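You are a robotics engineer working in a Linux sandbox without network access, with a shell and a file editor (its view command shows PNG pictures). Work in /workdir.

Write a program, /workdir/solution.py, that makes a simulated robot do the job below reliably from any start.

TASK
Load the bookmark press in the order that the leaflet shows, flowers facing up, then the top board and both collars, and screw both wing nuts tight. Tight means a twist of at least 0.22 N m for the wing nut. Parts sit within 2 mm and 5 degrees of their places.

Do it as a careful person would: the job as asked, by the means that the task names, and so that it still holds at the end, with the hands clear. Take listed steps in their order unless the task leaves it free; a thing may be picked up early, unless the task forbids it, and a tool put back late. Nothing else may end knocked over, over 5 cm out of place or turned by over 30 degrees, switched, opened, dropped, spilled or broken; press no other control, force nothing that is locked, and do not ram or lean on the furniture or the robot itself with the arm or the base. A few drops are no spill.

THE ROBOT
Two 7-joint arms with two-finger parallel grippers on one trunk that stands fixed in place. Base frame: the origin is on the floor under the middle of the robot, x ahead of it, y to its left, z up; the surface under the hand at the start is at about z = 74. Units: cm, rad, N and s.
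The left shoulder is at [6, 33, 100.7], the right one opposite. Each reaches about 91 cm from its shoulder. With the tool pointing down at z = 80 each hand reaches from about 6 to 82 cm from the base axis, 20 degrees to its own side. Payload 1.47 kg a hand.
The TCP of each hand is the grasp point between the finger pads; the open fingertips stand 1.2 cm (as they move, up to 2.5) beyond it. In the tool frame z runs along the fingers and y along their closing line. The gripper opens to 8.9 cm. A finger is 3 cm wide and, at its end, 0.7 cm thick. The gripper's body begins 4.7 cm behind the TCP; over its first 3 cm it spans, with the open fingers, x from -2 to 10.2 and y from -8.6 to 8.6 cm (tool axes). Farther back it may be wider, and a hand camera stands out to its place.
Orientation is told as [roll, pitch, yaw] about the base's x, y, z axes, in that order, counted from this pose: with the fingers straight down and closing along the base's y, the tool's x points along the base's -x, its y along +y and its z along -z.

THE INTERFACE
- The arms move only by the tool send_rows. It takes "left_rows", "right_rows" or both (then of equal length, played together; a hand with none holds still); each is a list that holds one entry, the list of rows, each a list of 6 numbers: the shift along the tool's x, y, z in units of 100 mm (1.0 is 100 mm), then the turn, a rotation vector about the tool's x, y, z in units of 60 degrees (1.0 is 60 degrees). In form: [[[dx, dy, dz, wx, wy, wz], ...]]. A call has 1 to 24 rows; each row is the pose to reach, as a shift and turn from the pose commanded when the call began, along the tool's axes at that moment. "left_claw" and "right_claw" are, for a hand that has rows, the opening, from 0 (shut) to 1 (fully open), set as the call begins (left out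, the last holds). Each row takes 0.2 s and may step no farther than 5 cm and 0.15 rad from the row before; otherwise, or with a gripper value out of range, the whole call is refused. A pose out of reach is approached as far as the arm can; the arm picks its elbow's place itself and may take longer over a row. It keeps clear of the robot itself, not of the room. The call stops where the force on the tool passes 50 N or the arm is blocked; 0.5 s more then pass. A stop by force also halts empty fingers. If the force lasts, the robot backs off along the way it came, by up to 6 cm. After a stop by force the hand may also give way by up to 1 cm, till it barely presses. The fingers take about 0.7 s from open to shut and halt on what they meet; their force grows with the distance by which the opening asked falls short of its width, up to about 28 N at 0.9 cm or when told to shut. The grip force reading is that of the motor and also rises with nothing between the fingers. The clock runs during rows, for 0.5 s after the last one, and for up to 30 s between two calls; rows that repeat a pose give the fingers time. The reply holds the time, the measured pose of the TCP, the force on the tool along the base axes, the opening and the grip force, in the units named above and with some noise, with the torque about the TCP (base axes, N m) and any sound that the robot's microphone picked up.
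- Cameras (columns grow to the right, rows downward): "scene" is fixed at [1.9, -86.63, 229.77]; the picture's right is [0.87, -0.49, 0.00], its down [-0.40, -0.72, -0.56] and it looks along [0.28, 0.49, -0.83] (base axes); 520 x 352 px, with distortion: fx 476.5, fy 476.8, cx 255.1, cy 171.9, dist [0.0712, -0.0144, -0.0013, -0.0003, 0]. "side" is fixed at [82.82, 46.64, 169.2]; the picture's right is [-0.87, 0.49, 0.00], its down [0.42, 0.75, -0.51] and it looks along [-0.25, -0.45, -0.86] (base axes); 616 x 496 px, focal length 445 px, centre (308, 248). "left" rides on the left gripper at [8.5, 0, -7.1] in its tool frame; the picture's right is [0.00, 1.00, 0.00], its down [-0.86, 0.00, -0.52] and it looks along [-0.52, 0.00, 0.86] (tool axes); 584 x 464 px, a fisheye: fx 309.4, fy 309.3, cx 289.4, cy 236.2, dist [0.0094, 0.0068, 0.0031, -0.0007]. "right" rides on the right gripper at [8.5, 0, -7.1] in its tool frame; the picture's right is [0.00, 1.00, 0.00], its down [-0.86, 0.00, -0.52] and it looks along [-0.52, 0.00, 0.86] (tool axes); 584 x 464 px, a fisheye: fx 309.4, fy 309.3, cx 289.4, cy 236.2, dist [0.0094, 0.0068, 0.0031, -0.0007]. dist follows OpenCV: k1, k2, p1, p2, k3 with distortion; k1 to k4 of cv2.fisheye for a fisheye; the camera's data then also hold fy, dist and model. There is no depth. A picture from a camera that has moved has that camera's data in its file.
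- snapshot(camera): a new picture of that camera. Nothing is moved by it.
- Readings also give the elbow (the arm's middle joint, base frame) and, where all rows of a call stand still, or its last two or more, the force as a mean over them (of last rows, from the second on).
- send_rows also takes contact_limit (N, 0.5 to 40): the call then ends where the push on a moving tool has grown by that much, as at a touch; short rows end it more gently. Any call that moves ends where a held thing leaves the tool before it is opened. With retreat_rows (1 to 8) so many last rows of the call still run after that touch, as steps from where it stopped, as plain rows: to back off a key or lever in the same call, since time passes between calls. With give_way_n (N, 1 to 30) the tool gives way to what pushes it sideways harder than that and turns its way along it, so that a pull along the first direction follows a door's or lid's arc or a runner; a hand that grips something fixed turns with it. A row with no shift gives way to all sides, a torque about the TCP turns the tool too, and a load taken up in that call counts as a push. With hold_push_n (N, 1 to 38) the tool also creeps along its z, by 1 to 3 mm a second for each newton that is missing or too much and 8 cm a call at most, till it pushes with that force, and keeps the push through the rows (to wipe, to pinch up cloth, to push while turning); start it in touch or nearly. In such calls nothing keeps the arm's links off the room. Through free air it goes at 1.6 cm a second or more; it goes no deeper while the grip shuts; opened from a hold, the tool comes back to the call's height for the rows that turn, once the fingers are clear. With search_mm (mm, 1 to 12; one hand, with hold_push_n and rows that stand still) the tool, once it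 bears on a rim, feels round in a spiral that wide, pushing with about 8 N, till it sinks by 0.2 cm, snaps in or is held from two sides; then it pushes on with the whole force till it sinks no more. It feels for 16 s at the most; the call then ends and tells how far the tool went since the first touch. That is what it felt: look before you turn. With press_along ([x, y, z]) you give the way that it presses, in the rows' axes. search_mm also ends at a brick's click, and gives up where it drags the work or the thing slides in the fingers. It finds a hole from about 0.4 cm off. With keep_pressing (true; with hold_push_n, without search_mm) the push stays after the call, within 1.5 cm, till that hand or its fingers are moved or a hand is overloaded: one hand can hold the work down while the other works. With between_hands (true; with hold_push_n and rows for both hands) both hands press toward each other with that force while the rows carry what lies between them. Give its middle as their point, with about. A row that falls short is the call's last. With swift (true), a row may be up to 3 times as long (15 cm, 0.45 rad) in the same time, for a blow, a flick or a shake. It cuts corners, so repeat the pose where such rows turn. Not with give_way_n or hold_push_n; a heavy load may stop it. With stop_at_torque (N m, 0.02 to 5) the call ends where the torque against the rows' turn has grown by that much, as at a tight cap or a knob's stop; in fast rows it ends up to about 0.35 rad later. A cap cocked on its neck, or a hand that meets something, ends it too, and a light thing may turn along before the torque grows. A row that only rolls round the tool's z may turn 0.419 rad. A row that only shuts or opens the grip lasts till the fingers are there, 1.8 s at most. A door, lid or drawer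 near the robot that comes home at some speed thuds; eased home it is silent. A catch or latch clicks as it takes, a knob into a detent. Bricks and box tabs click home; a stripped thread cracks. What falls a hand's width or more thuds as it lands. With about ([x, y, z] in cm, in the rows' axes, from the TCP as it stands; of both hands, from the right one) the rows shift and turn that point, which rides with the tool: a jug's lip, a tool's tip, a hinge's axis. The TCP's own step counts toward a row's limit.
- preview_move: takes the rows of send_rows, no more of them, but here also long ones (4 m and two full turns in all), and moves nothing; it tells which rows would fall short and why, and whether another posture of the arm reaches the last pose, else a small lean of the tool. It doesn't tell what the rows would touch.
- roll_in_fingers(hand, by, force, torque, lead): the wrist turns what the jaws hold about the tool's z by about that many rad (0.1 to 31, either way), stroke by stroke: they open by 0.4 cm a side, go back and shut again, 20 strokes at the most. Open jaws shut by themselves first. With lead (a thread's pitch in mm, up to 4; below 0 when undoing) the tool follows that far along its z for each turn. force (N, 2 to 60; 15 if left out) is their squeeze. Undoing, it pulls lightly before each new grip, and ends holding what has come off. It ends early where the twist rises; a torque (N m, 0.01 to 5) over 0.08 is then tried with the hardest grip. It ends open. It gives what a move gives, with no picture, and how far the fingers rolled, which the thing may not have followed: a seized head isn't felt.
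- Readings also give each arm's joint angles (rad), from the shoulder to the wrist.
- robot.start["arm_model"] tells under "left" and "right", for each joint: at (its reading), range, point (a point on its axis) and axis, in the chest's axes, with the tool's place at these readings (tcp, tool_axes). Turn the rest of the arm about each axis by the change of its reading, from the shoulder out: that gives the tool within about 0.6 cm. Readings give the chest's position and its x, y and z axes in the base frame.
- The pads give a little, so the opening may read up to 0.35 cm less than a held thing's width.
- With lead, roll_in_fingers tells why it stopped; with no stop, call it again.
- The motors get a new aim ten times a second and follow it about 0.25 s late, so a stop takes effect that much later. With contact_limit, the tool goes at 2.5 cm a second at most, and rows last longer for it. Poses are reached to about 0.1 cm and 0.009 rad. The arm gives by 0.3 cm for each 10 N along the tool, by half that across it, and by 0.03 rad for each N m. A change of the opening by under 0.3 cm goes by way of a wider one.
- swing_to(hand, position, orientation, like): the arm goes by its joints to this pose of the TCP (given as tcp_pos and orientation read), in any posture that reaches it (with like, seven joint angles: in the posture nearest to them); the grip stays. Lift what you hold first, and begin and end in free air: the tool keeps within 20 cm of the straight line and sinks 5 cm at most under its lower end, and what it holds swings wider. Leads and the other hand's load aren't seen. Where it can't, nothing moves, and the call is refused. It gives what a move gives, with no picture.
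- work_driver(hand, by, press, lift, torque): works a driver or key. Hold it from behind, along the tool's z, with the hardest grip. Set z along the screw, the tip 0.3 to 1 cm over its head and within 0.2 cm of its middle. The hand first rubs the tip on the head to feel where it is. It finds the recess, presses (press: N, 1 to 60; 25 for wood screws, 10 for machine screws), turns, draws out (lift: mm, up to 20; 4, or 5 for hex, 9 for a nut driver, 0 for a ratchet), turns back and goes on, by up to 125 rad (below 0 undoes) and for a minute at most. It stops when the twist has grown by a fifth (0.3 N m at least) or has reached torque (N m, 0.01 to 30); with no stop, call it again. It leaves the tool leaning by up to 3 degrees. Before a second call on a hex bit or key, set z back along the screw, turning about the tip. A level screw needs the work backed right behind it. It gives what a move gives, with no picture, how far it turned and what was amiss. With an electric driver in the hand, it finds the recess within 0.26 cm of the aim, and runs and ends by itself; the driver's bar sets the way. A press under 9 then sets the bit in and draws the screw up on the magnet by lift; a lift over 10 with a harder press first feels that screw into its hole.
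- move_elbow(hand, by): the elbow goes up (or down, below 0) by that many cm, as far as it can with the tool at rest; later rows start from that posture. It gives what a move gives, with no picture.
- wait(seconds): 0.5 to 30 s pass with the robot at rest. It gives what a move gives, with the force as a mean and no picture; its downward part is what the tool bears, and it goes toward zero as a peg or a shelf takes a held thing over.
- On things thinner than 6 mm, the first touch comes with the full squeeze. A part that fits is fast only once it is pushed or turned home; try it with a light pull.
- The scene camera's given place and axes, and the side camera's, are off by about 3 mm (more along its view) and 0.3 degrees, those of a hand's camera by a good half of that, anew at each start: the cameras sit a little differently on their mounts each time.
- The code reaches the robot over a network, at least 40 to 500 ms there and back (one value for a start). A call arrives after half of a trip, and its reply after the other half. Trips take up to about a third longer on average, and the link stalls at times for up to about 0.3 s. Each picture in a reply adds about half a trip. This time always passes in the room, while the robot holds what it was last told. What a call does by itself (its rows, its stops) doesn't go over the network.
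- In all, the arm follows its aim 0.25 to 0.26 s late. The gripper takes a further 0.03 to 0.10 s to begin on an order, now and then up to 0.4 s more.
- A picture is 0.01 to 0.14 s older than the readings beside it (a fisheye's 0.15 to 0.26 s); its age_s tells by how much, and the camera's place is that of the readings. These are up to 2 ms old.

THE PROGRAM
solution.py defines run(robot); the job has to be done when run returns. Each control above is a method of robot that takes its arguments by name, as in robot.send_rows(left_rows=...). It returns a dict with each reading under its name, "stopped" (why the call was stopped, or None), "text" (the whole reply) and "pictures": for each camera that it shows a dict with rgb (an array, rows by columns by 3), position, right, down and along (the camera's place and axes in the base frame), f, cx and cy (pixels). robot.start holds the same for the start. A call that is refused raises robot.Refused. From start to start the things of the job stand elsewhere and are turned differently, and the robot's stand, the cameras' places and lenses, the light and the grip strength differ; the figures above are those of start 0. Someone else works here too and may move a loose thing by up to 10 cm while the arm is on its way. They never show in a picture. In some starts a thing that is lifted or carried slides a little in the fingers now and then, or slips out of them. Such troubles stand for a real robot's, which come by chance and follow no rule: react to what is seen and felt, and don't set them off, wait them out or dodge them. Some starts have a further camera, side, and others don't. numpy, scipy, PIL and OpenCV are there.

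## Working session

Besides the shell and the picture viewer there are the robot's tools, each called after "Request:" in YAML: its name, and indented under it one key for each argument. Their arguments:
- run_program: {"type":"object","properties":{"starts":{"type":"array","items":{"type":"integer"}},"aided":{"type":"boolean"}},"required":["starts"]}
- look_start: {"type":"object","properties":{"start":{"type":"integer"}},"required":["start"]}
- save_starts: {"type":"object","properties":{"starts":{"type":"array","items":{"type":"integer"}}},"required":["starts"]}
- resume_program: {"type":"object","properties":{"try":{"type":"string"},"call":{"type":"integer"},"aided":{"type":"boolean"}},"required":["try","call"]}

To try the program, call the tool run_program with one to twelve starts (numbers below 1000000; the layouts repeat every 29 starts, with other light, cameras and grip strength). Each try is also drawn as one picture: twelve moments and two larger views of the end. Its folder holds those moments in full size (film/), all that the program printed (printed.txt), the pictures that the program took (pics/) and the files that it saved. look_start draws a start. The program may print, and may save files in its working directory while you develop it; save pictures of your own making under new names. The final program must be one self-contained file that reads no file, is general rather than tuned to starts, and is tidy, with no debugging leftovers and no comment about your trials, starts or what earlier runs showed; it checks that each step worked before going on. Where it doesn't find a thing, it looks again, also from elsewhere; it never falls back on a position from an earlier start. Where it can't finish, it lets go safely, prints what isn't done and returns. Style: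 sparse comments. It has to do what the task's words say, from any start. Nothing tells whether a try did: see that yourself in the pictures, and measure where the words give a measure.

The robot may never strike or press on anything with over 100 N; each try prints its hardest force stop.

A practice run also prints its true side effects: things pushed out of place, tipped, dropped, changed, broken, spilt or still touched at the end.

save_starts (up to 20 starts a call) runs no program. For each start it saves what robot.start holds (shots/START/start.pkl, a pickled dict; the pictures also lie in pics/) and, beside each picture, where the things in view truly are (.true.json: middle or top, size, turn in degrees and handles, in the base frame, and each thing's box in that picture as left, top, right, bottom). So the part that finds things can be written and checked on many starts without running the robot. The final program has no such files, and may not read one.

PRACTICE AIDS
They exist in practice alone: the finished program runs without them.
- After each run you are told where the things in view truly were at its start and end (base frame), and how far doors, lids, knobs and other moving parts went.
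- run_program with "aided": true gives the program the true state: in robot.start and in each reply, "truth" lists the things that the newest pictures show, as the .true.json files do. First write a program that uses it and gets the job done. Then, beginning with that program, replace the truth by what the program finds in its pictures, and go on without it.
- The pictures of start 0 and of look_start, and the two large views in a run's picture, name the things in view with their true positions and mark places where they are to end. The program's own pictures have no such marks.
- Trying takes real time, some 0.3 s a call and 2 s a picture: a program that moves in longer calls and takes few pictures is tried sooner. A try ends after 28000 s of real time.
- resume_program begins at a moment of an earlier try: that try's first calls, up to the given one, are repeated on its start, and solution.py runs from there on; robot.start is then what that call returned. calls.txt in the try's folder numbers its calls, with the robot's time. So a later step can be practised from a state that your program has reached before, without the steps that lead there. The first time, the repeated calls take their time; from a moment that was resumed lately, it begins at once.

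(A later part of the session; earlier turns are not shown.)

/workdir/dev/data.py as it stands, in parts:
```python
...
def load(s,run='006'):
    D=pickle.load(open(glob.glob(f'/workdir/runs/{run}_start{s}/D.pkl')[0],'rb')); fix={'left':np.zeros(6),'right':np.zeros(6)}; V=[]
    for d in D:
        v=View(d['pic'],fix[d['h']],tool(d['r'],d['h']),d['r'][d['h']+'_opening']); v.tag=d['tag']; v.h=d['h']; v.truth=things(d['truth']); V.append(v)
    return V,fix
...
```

```bash
cd /workdir && L=runs/008_start0/log.txt && grep -v " mv " $L | cut -c1-210 | head -60; echo ...; grep -n SAVE $L; sed -n '/fetch pink/,/SAVE pink/p' $L | grep " mv " | cut -c1-190; tail -5 runs/008_start0/calls.txt | cut -c1-200
```

```text
[31]  thing white [58.417 28.029 75.182] yaw 80 tilt 0.0 0.000
[31]  thing board [74.622 25.351 75.182] yaw 80 tilt 0.1 0.000
[31]  thing felt [ 67.306 -27.684  74.877] yaw 100 tilt 3.8 0.000
[31]  thing felt [66.537 26.7   75.082] yaw 80 tilt 2.1 0.000
[31]  thing pink [ 51.069 -30.359  74.949] yaw 100 tilt 0.1 0.000
[31]  thing card [50.375 29.39  75.183] yaw 80 tilt 0.0 0.000
[31]  thing blue [ 43.01  -31.714  74.939] yaw 100 tilt 0.4 0.000
[31]  thing card [ 59.135 -29.016  74.951] yaw 100 tilt 1.3 0.000
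[31]  thing collar [60.778 -2.614 74.   ] yaw 0 tilt 0.0 7.410
[31]  thing nut [71.367  8.466 74.   ] yaw 150 tilt 0.0 3.267
[31]  thing nut [77.115  3.235 74.   ] yaw 57 tilt 0.0 3.217
[31]  thing collar [88.2   27.175 74.   ] yaw -0 tilt 0.0 2.601
[31]  thing rest [62.461 27.351 74.   ] yaw 80 tilt 0.0 8.000
[31]  thing base [45.827  0.75  74.   ] yaw 19 tilt 0.0 3.825
[31] leaflet [84.5  2.  74. ] fix [array([0., 0., 0., 0., 0., 0.]), array([0., 0., 0., 0., 0., 0.])]
[31] fetch felt [ 67.306 -27.684  74.877] right True 0.000 0 [-0.    -0.     1.885]
[34] seen felt [ 67.25  -27.582  74.847] [-0.057  0.102 -0.03 ] dyaw -0.001 tilt 0.006 {0:1.000 1:1.000 2:1.000 3:1.000 4:1.000 5:1.000}
[34] fetch felt [ 67.25  -27.582  74.847] right True 0.000 0 [-0.    -0.     1.885]
[36] seen felt [ 67.215 -27.573  74.832] [-0.035  0.01  -0.015] dyaw -0.001 tilt 0.003 {0:1.000 1:1.000 2:1.000 3:1.000 4:1.000 5:1.000}
[44] held felt q 0.963 [-0.015  0.058  1.901] rv [-0.013  0.004 -0.001] {0:1.000 1:1.000 2:0.917 3:1.000 5:1.000}
[47] held felt q 0.956 [-0.079  0.052  1.944] rv [ 0.01   0.001 -0.002] {0:1.000 2:0.917 3:1.000}
[47] tip [-0.062 -0.198 -0.   ] 0.496 0.850
[47] off [[0.088 0.246 0.901] [0.047 0.369 1.012]]
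[49] held felt q 1.000 [-0.13   0.084  1.897] rv [ 0.023  0.002 -0.002] {0:1.000 2:1.000 3:1.000}
[49] tip [-0.036 -0.031 -0.001] 1.144 0.550
[49] off [[-0.11   0.069  0.201] [-0.076 -0.028  0.146]]
[51] held felt q 1.000 [-0.085  0.071  1.924] rv [ 0.024  0.004 -0.001] {0:1.000 1:1.000 2:1.000 3:1.000}
[51] tip [-0.001 -0.025 -0.001] 1.152 0.600
[51] off [[ 0.05  -0.058 -0.001] [ 0.028  0.007 -0.063]]
[53] held felt q 1.000 [-0.114  0.042  1.949] rv [ 0.024  0.002 -0.002] {0:1.000 1:1.000 2:1.000 3:1.000}
[53] tip [-0.036  0.001 -0.001] 1.117 0.600
[53] off [[-0.004  0.017 -0.08 ] [ 0.024 -0.065 -0.033]]
[55] held felt q 0.960 [-0.047  0.067  1.906] rv [ 0.027  0.003 -0.002] {0:1.000 1:1.000 2:0.917 3:1.000}
[55] tip [ 0.038 -0.006 -0.001] 1.179 0.550
[55] off [[0.103 0.043 0.079] [0.085 0.099 0.032]]
[57] held felt q 0.925 [-0.095  0.053  1.951] rv [ 0.024  0.002 -0.002] {0:1.000 1:1.000 2:0.917 3:1.000 5:0.857}
[57] tip [-0.016  0.002 -0.001] 1.235 0.500
[57] off [[-0.09  -0.046  0.005] [-0.109  0.009  0.058]]
[60] held felt q 0.911 [-0.059  0.054  1.929] rv [ 0.015 -0.    -0.002] {0:1.000 2:0.833 3:1.000}
[64] confirm felt [0.081 0.029 0.078] 0.006 0.802 [-0.016  0.019 -0.009] 0.002 {0:0.938 1:0.071 2:1.000 3:1.000 4:1.000 5:0.750}
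[64] SAVE felt
[64] fetch pink [ 51.069 -30.359  74.949] right True 0.000 0 [-0.    -0.     1.885]
[66] seen pink [ 51.055 -30.27   74.892] [-0.014  0.089 -0.057] dyaw 0.000 tilt 0.003 {0:1.000 1:1.000 2:1.000 3:1.000 4:1.000 5:1.000}
[72] held pink q 1.000 [0.047 0.034 1.872] rv [-0.009 -0.007 -0.002] {0:1.000 2:1.000 3:1.000 5:1.000}
[75] held pink q 1.000 [-0.03   0.02   1.913] rv [-0.013 -0.006 -0.001] {0:1.000 2:1.000 3:1.000 5:1.000}
[75] tip [-0.006  0.002 -0.001] 1.111 0.650
[75] off [[ 0.005 -0.021  0.995] [-0.019  0.049  1.019]]
[77] held pink q 1.000 [-0.003  0.013  1.892] rv [-0.014 -0.006 -0.001] {0:1.000 2:1.000 3:1.000 5:1.000}
[77] tip [ 0.011 -0.034 -0.001] 1.269 0.550
[77] off [[-0.024  0.042  0.046] [ 0.005 -0.039 -0.01 ]]
[79] held pink q 1.000 [-0.015  0.019  1.891] rv [-0.014 -0.006 -0.001] {0:1.000 2:1.000 3:1.000 5:1.000}
[79] tip [ 0.012 -0.036 -0.001] 1.186 0.700
[79] off [[-0.035  0.078  0.046] [-0.007 -0.005 -0.008]]
[81] held pink q 1.000 [-0.04   0.028  1.875] rv [-0.013 -0.006 -0.001] {0:1.000 2:1.000 3:1.000 5:1.000}
[81] tip [-0.002  0.002 -0.001] 1.321 0.650
[81] off [[-0.011 -0.009 -0.157] [-0.031  0.05   0.007]]
[83] held pink q 1.000 [0.002 0.016 1.92 ] rv [-0.013 -0.006 -0.001] {0:1.000 2:1.000 3:1.000 5:1.000}
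[83] tip [-0.005 -0.001 -0.001] 1.242 0.500
[83] off [[ 0.027 -0.139  0.025] [ 0.006 -0.075 -0.026]]
[85] held pink q 1.000 [0.019 0.031 1.888] rv [-0.015 -0.006 -0.001] {0:1.000 2:1.000 3:1.000 5:1.000}
...
76:[64] SAVE felt
116:[92] SAVE pink
148:[116] SAVE card
189:[145] SAVE white
216:[166] SAVE card
244:[188] SAVE blue
302:[229] SAVE felt
335:[254] SAVE board
361:[275] SAVE collar
404:[312] SAVE collar
426:[330] SAVE prenut
[65]  mv r 14 [ 50.94 -30.43  81.91] err [-0.13 -0.07  0.08] op 8.90 F [-0.7  0.1  0.6] Tz -0.02 {right_claw:1.000}  
[67]  mv r 4 [ 51.06 -30.29  78.31] err [ 0.01 -0.02  0.03] op 6.69 F [-0.8 -0.3  0.2] Tz 0.03 {right_claw:0.745}  
[68]  mv r 5 [ 51.13 -30.16  76.76] err [ 0.08  0.11 -0.02] op 6.69 F [0.4 0.8 0.6] Tz -0.03 {contact_limit:4.000}  
[69]  mv r 4 [ 51.14 -30.16  76.81] err [0.01 0.   0.05] op 5.21 F [0.2 0.1 1.8] Tz -0.06 {right_claw:0.000}  
[70]  mv r 4 [ 51.08 -30.22  79.2 ] err [-0.06 -0.06 -0.11] op 5.21 F [-0.3  0.3 -1. ] Tz -0.02   
[73]  mv r 16 [45.76  0.62 84.57] err [0.08 0.06 0.1 ] op 5.21 F [ 0.6  0.3 -0.7] Tz -0.01   
[76]  mv r 3 [45.72  0.55 83.56] err [-0.04 -0.02 -0.  ] op 5.21 F [ 0.1  0.  -0.9] Tz 0.02   
[78]  mv r 2 [45.73  0.56 83.56] err [-0.    0.01  0.02] op 5.21 F [ 0.4 -1.7  0.1] Tz 0.01   
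[80]  mv r 2 [45.77  0.57 83.45] err [ 0.01  0.04 -0.09] op 5.21 F [ 0.2  0.  -1.1] Tz 0.03   
[82]  mv r 2 [45.75  0.41 83.57] err [-0.02 -0.14  0.04] op 5.21 F [ 0.4  0.3 -0.6] Tz -0.02   
[84]  mv r 2 [45.71  0.57 83.55] err [-0.03  0.05 -0.02] op 5.21 F [-0.1  1.5 -0.8] Tz -0.03   
[86]  mv r 2 [45.72  0.57 83.54] err [0.   0.04 0.  ] op 5.21 F [ 0.5 -0.4 -0.2] Tz -0.02   
[87]  mv r 6 [45.67  0.49 81.68] err [-0.05 -0.08 -0.06] op 5.21 F [-0.1 -0.4 -0.3] Tz -0.01 {contact_limit:2.500}  
[89]  mv r 10 [45.68  0.56 78.52] err [0.01 0.07 0.05] op 5.21 F [-0.1  0.1 -0.5] Tz 0.00 {contact_limit:4}  
[90]  mv r 4 [45.68  0.55 78.51] err [ 0.   -0.01 -0.01] op 6.86 F [ 0.  -0.2  0.2] Tz -0.02 {right_claw:0.767}  
[91]  mv r 3 [45.57  0.31 85.85] err [-0.11 -0.24  0.05] op 8.88 F [ 0.9 -0.1  0. ] Tz -0.03 {right_claw:1.000}  
326 503.9 s snapshot
327 506.4 s send_rows
328 506.6 s snapshot
329 508.2 s send_rows
330 508.5 s snapshot
```

View /workdir/runs/008_start0/film.png

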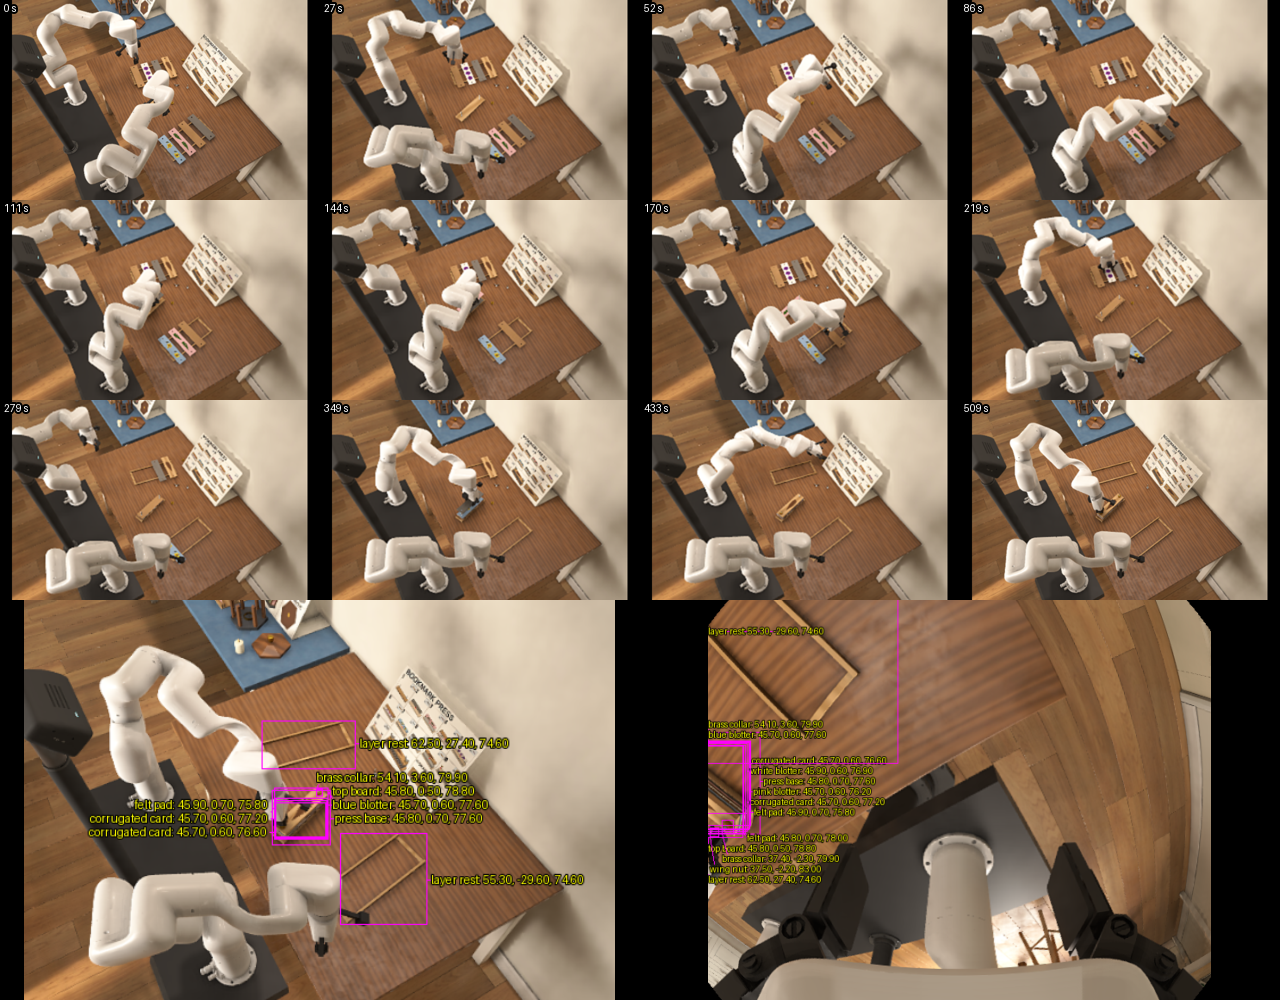

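```bash
cd /workdir && L=runs/008_start0/log.txt && grep confirm $L | cut -c1-200; sed -n '/SAVE board/,$p' $L | grep -v "^\[...\]  mv .*[0-9]   $" | cut -c1-170 | tail -62; python - <<'E'
import cv2,glob,numpy as np
F=sorted(glob.glob('/workdir/runs/008_start0/pics/*.png')); print(F[-3:],len(F))
import pickle; L=pickle.load(open('/workdir/runs/008_start0/looks.pkl','rb')); idx={l[0]:i for i,l in enumerate(L)}; F=F[4:]; print(len(F),len(L))
ims=[cv2.imread(F[idx[c]]) for c in (83,92,254,)]+[cv2.imread(f) for f in (F[idx[max(k for k in idx if k<272)]],F[-4],F[-1])]
cv2.imwrite('/workdir/view/a.png',np.vstack([np.hstack(ims[:3]),np.hstack(ims[3:])]))
E
```

```text
[64] confirm felt [0.081 0.029 0.078] 0.006 0.802 [-0.016  0.019 -0.009] 0.002 {0:0.938 1:0.071 2:1.000 3:1.000 4:1.000 5:0.750}
[92] confirm pink [ 0.053 -0.004 -0.339] 0.008 0.870 [ 0.03   0.027 -0.007] -0.000 {0:0.781 1:0.000 2:1.000 4:1.000 5:0.812}
[116] confirm card [ 0.024 -0.036 -0.039] 0.019 0.808 [ 0.025  0.038 -0.   ] -0.000 {2:0.950 4:0.929 5:0.875}
[145] confirm white [ 0.02  -0.123 -0.122] 0.009 0.900 [-0.024  0.078 -0.   ] -0.002 {2:0.900 4:1.000 5:0.688}
[166] confirm card [-0.013 -0.049 -0.133] 0.013 0.881 [-0.041  0.023 -0.   ] -0.001 {2:1.000 4:1.000 5:0.875}
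[188] confirm blue [ 0.078 -0.02  -0.374] 0.012 0.835 [-0.017 -0.043 -0.   ] 0.006 {2:0.950 4:0.857 5:0.938}
[229] confirm felt [ 0.045  0.166 -0.23 ] 0.006 0.837 [0.019 0.065 0.   ] -0.006 {2:1.000 4:1.000 5:0.875}
[254] confirm board [-0.057 -0.155  0.025] 0.012 0.919 [-0.005  0.024 -0.   ] -0.001 {2:0.950 4:0.929 5:1.000}
[260]  mv l 4 [60.86 -2.67 76.55] err [-0.01 -0.01  0.02] op 1.97 F [-0.3 -0.6  1.8] Tz 0.00 {left_claw:0.000}  
[263] held collar q 1.000 [-0.148  0.066  2.642] rv [-0.003 -0.003 -0.529] {0:1.000 1:1.000}
[266] held collar q 1.000 [-0.117  0.052  2.628] rv [-0.001  0.008 -0.529] {0:1.000 1:1.000}
[266] tip [-0.008  0.027 -0.001] 0.573 0.900
[268] held collar q 1.000 [-0.121  0.053  2.608] rv [-0.002  0.012 -0.529] {0:1.000 1:1.000}
[268] off [[ 0.064 -0.154 -0.088]]
[270] held collar q 1.000 [-0.092  0.061  2.617] rv [-0.001  0.014 -0.529] {0:1.000 1:1.000}
[270] off [[ 0.03  -0.041  0.034]]
[272] held collar q 1.000 [-0.08   0.056  2.603] rv [-0.     0.017 -0.529] {0:1.000 1:1.000}
[272] off [[-0.028 -0.014  0.029]]
[273]  mv l 7 [37.51 -2.33 82.  ] err [-0.01  0.01 -0.  ] op 1.97 F [0.8 0.2 0.4] Tz -0.01 {contact_limit:4}  
[273] collar z -0.101
[274]  mv l 4 [37.51 -2.33 82.  ] err [0. 0. 0.] op 4.04 F [0.5 0.3 0. ] Tz -0.01 {left_claw:0.451}  
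[275] SAVE collar
[275] fetch collar [88.2   27.175 74.   ] left False 3.200 0.000 [-0.738  0.198  2.983]
[276]  mv l 16 [87.46 27.47 81.91] err [-0.    0.1  -0.07] op 8.85 F [ 0.  -0.2  0.5] Tz 0.03 {left_claw:1.000}  
[277] seen collar [88.334 27.116 74.002] [ 0.134 -0.058  0.002] dyaw 0.000 tilt 0.000 {0:1.000 1:1.000}
[278]  mv l 3 [87.55 27.3  79.15] err [-0.05 -0.01 -0.03] op 4.06 F [ 0.2 -0.3  0.2] Tz 0.00 {left_claw:0.451}  
[279]  mv l 7 [87.72 27.19 76.98] err [ 0.12 -0.12 -0.  ] op 4.06 F [-0.4 -0.1  0.5] Tz 0.02 {contact_limit:4.000}  
[280]  mv l 4 [87.72 27.2  77.  ] err [0.   0.01 0.02] op 2.01 F [ 0.1  0.3 -0.5] Tz -0.01 {left_claw:0.000}  
[283] held collar q 1.000 [-1.706  0.057  2.55 ] rv [ 0.115 -0.8   -0.244] {0:1.000 1:1.000}
[283] restage [71. 27. 74.]
[286] held collar q 1.000 [-1.713  0.059  2.553] rv [ 0.116 -0.795 -0.244] {0:1.000 1:1.000}
[287]  mv l 7 [70.47 27.33 77.  ] err [0.07 0.07 0.09] op 2.01 F [0.9 0.3 1.3] Tz -0.02 {contact_limit:3}  
[288]  mv l 4 [70.48 27.39 76.95] err [ 0.01  0.06 -0.05] op 3.47 F [-0.1 -0.6 -0.1] Tz -0.01 {left_claw:0.396}  
[289] fetch collar [71. 27. 74.] left True 0 0.000 [0.    0.    2.672]
[290]  mv l 9 [71.12 26.94 81.74] err [ 0.12 -0.06  0.07] op 8.89 F [ 0.4  0.7 -1. ] Tz 0.01 {left_claw:1.000}  
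[291] seen collar [71.024 27.063 73.996] [ 0.024  0.063 -0.004] dyaw 0.000 tilt 0.000 {0:1.000 1:1.000}
[292]  mv l 3 [70.93 27.14 78.89] err [-0.09  0.08  0.02] op 4.00 F [ 0.6 -0.5  0.4] Tz 0.01 {left_claw:0.451}  
[294]  mv l 7 [71.01 27.1  76.47] err [-0.01  0.04 -0.2 ] op 4.00 F [-0.1 -0.3  0.5] Tz -0.01 {contact_limit:4.000}  
[295]  mv l 4 [71.03 27.1  76.52] err [0.02 0.   0.05] op 1.87 F [-0.2 -0.1  1.6] Tz -0.03 {left_claw:0.000}  
[298] held collar q 1.000 [0.03  0.031 2.528] rv [ 0.     0.019 -0.005] {0:1.000 1:1.000}
[301] held collar q 1.000 [0.025 0.029 2.511] rv [ 0.001  0.015 -0.005] {0:1.000 1:1.000}
[301] tip [-0.002  0.062 -0.001] 0.641 1.000
[303] held collar q 1.000 [0.102 0.069 2.499] rv [ 0.002  0.024 -0.005] {0:1.000 1:1.000}
[303] off [[0.055 0.163 0.04 ]]
[305] held collar q 1.000 [0.111 0.06  2.486] rv [ 0.001  0.025 -0.005] {0:1.000 1:1.000}
[305] off [[ 0.09  -0.007  0.002]]
[307] held collar q 1.000 [0.129 0.075 2.477] rv [ 0.002  0.023 -0.005] {0:1.000 1:1.000}
[307] off [[-0.056 -0.011  0.02 ]]
[309] held collar q 1.000 [0.126 0.066 2.473] rv [ 0.003  0.024 -0.005] {0:1.000 1:1.000}
[309] off [[-0.012  0.029  0.035]]
[310]  mv l 7 [54.02  3.56 83.81] err [-0.05 -0.01  1.94] op 1.83 F [ 0.5 -0.4  0.7] Tz -0.01 {contact_limit:4} stopped in row 3 (left hand): the force on the tool change
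[310] collar z 1.836
[311]  mv l 4 [54.04  3.54 83.83] err [ 0.02 -0.02  0.02] op 3.95 F [-0.4 -0.5  0.2] Tz 0.00 {left_claw:0.451}  
[312] SAVE collar
[312] fetch nut [71.367  8.466 74.   ] left True 0 0 [-0.    -0.     2.727]
[313]  mv l 6 [71.11  8.41 81.91] err [-0.26 -0.06  0.18] op 8.90 F [ 0.1  1.2 -0.2] Tz -0.01 {left_claw:1.000}  
[314] seen nut [71.405  8.696 74.002] [0.038 0.23  0.002] dyaw -0.075 tilt 0.000 {0:0.800 1:1.000 2:0.857 3:1.000}
[315]  mv l 3 [71.56  8.79 79.95] err [ 0.16  0.09 -0.08] op 3.34 F [0.2 0.6 0.6] Tz 0.00 {left_claw:0.384}  
[317]  mv l 10 [71.43  8.74 76.78] err [0.03 0.04 0.05] op 3.34 F [-0.6  0.  -0.7] Tz 0.03 {contact_limit:4.000}  
[318]  mv l 4 [71.43  8.74 76.78] err [0. 0. 0.] op 1.46 F [ 0.8 -0.3  0.2] Tz 0.01 {left_claw:0.000}  
[321] held nut q 0.772 [0.469 0.051 2.419] rv [ 0.001  0.002 -0.001] {1:0.667 2:0.857 3:0.929}
[324] held nut q 0.844 [0.512 0.047 2.497] rv [ 0.004 -0.017 -0.004] {1:0.833 2:0.857 3:0.857}
[324] tip [-0.001 -0.053 -0.001] 0.639 0.950
[326] held nut q 0.804 [0.006 0.051 2.761] rv [ 0.008 -0.103  0.005] {0:1.000 1:0.667 2:0.857 3:0.929}
[326] off [[-0.579  0.369 -0.3  ]]
[328] held nut q 0.752 [-0.308  0.071  3.104] rv [ 0.012 -0.147  0.009] {0:1.000 1:0.583 2:0.786 3:0.929}
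[328] off [[-0.192  0.178 -0.379]]
[330] held nut q 0.792 [-0.343  0.028  3.125] rv [ 0.014 -0.156  0.007] {0:1.000 1:0.667 2:0.786 3:0.929}
[330] off [[ 0.009  0.027 -0.071]]
[330] SAVE prenut
['/workdir/runs/008_start0/pics/367_left.png', '/workdir/runs/008_start0/pics/370_left.png', '/workdir/runs/008_start0/pics/372_left.png'] 115
111 111
```

View /workdir/view/a.png

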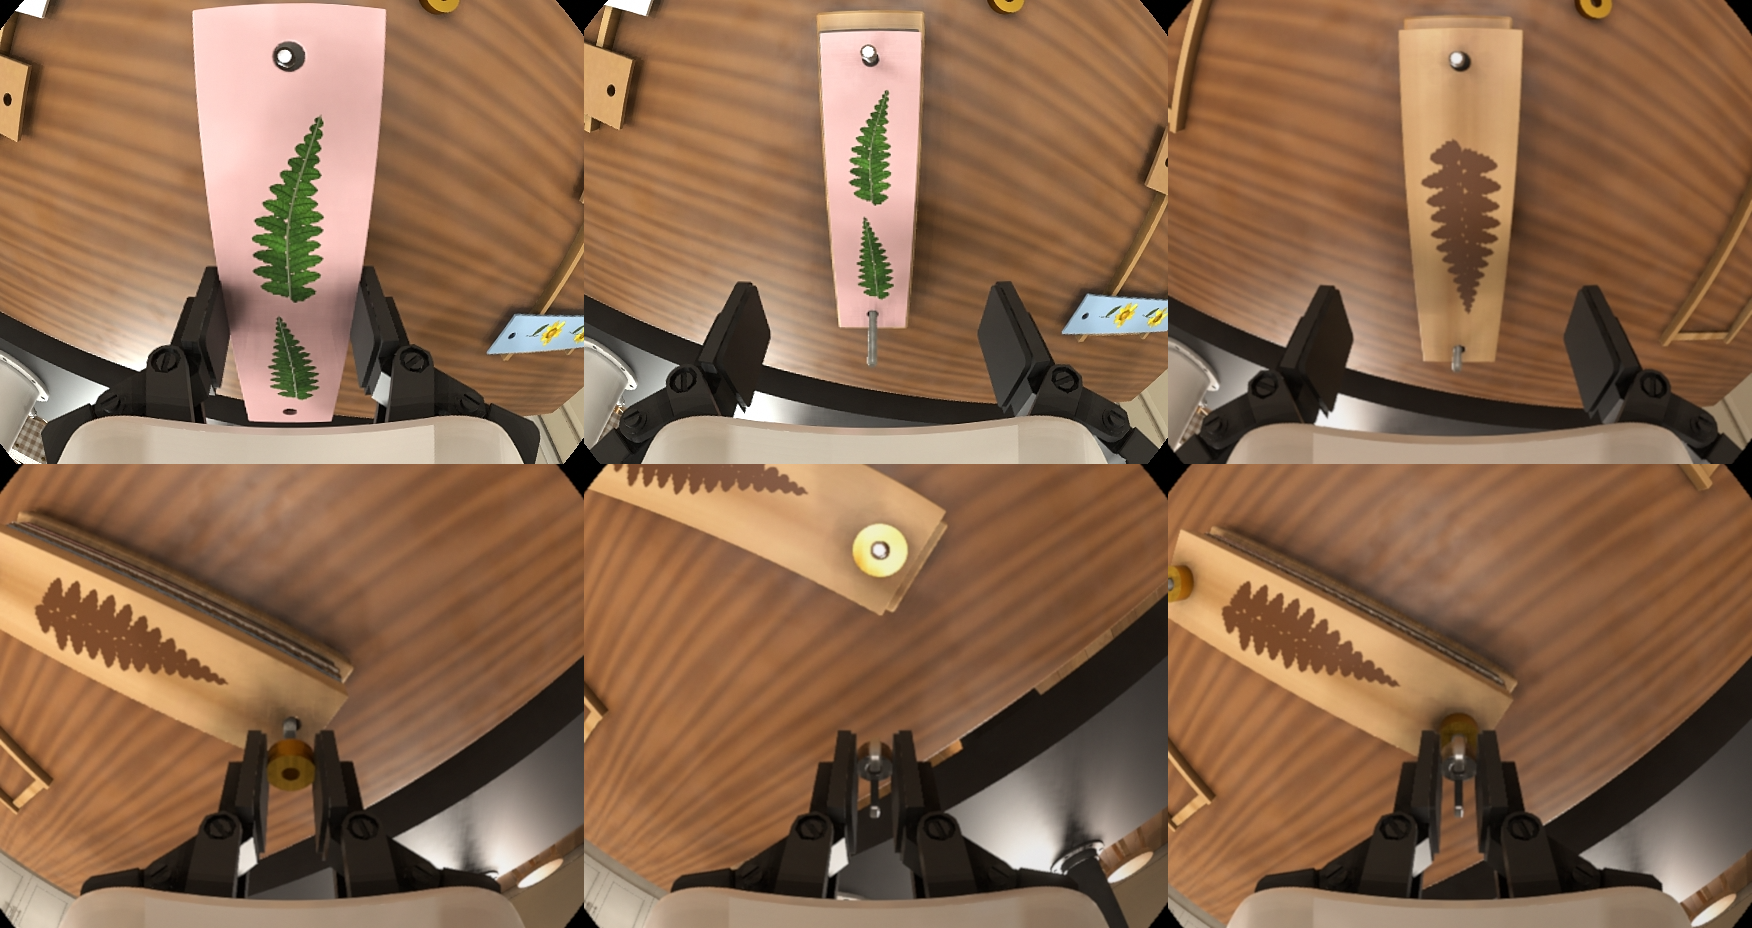

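```bash
cd /workdir; ls; ls src dev runs; wc -l src/*.py dev/*.py; cat src/a_head.py
```

```text
dev
pics
runs
shots
solution.py
src
start0
view
dev:
ba0.py
build.py
cam.py
collect.py
common.py
data.py
debug.py
kin.py
mini.py

runs:
003_start0
004_start0
005_start0
006_start30
006_start31
006_start32
006_start33
006_start34
006_start35
006_start36
006_start37
006_start38
006_start39
006_start40
006_start41
007_start0
008_start0

src:
a_head.py
b_see.py
c_arm.py
d_job.py
  122 src/a_head.py
  399 src/b_see.py
  172 src/c_arm.py
  484 src/d_job.py
   54 dev/ba0.py
    9 dev/build.py
   25 dev/cam.py
   63 dev/collect.py
    8 dev/common.py
   31 dev/data.py
   55 dev/debug.py
   27 dev/kin.py
   31 dev/mini.py
 1480 total
"""Loads the bookmark press and screws its wing nuts tight. Units: cm, rad, N."""
import functools
import itertools

import cv2
import numpy as np
from scipy.spatial.transform import Rotation

TABLE = 74.0
ORDER = ("felt", "pink", "card", "white", "card", "blue", "felt", "board")
SIZE = {
    "base": (23.0, 5.8, 1.6), "board": (20.6, 5.2, 1.2), "felt": (20.6, 5.2, 0.5),
    "card": (20.6, 5.2, 0.4), "pink": (20.6, 5.2, 0.3), "white": (20.6, 5.2, 0.3),
    "blue": (20.6, 5.2, 0.3), "collar": (2.0, 2.0, 1.0), "nut": (3.8, 1.5, 2.1),
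    "rest": (13.2, 33.0, 1.2), "tip": (0.6, 0.6, 0.0),
}
STUD_X, STUD_R, STUD_TOP, TIP_R, HOLE_R = 8.8, 0.3, 7.3, 0.225, 0.425
HUB_R, HUB_TOP = 0.69, 1.1
RAIL_TOP, RAIL_X, SLOTS = 1.2, 6.2, (-12.3, -4.1, 4.1, 12.3)
FULL_OPENING = 8.86
UP = np.array([0.0, 0.0, 1.0])


class Trouble(Exception):
    """A step that could not be done."""


def vec(*values):
    return np.array(values, float)


def norm(v):
    return np.linalg.norm(v, axis=-1)


def rot(*v):
    return Rotation.from_rotvec(v).as_matrix()


def rotvec(R):
    return Rotation.from_matrix(R).as_rotvec()


def wrap(angle, period=2 * np.pi):
    return (angle + period / 2) % period - period / 2


def heading(angle):
    return vec(np.cos(angle), np.sin(angle), 0)


def grid(*axes):
    return np.stack(np.meshgrid(*axes, indexing="ij"), -1).reshape(-1, len(axes)).astype(float)


class Pose:
    def __init__(self, p, R=np.eye(3)):
        self.p, self.R = np.array(p, float), R

    def __mul__(self, other):
        return Pose(self.at(other.p), self.R @ other.R)

    def at(self, points):
        return np.asarray(points) @ self.R.T + self.p

    def local(self, points):
        return (np.asarray(points) - self.p) @ self.R

    def inv(self):
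        return Pose(-self.p @ self.R, self.R.T)

    def moved(self, shift):
        return Pose(self.p + shift, self.R)

    def raised_to(self, z):
        return Pose([self.p[0], self.p[1], z], self.R)

    @property
    def yaw(self):
        return np.arctan2(self.R[1, 0], self.R[0, 0])

    @property
    def tilt(self):
        return np.arccos(min(1.0, abs(self.R[2, 2])))


def level(x, y, z, yaw=0.0):
    return Pose([x, y, z], rot(0, 0, yaw))


def pointing_down(p, head, lean=0.0, roll=0.0):
    """Tool pose with its camera toward `head` and its fingers leaning that way."""
    return Pose(p, rot(0, 0, head) @ rot(0, -lean, 0) @ rot(np.pi + roll, 0, 0))


def fingertip(opening):
    return np.interp(opening, [0, 1.1, 2.2, 3.63, 5.32, 6.65, 8.88], [2.46, 2.53, 2.52, 2.43, 2.22, 1.94, 1.22])


class Thing:
    """A part, posed by the middle of its underside."""

    def __init__(self, kind, pose, score=0.0):
        self.kind, self.pose, self.score = kind, pose, score

    @property
    def size(self):
        return SIZE[self.kind]

    @property
    def small(self):
        return self.kind in ("collar", "nut")

    def body(self, step=0.6, grow=0.0):
        length, width, height = self.size
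        axes = [np.linspace(-d / 2 - grow, d / 2 + grow, int(d / step) + 2) for d in (length, width)]
        return self.pose.at(grid(*axes, [0, height]))

    def covers(self, point, grow=0.0):
        return (abs(self.pose.local(point)[..., :2]) < np.array(self.size[:2]) / 2 + grow).all(-1)
```

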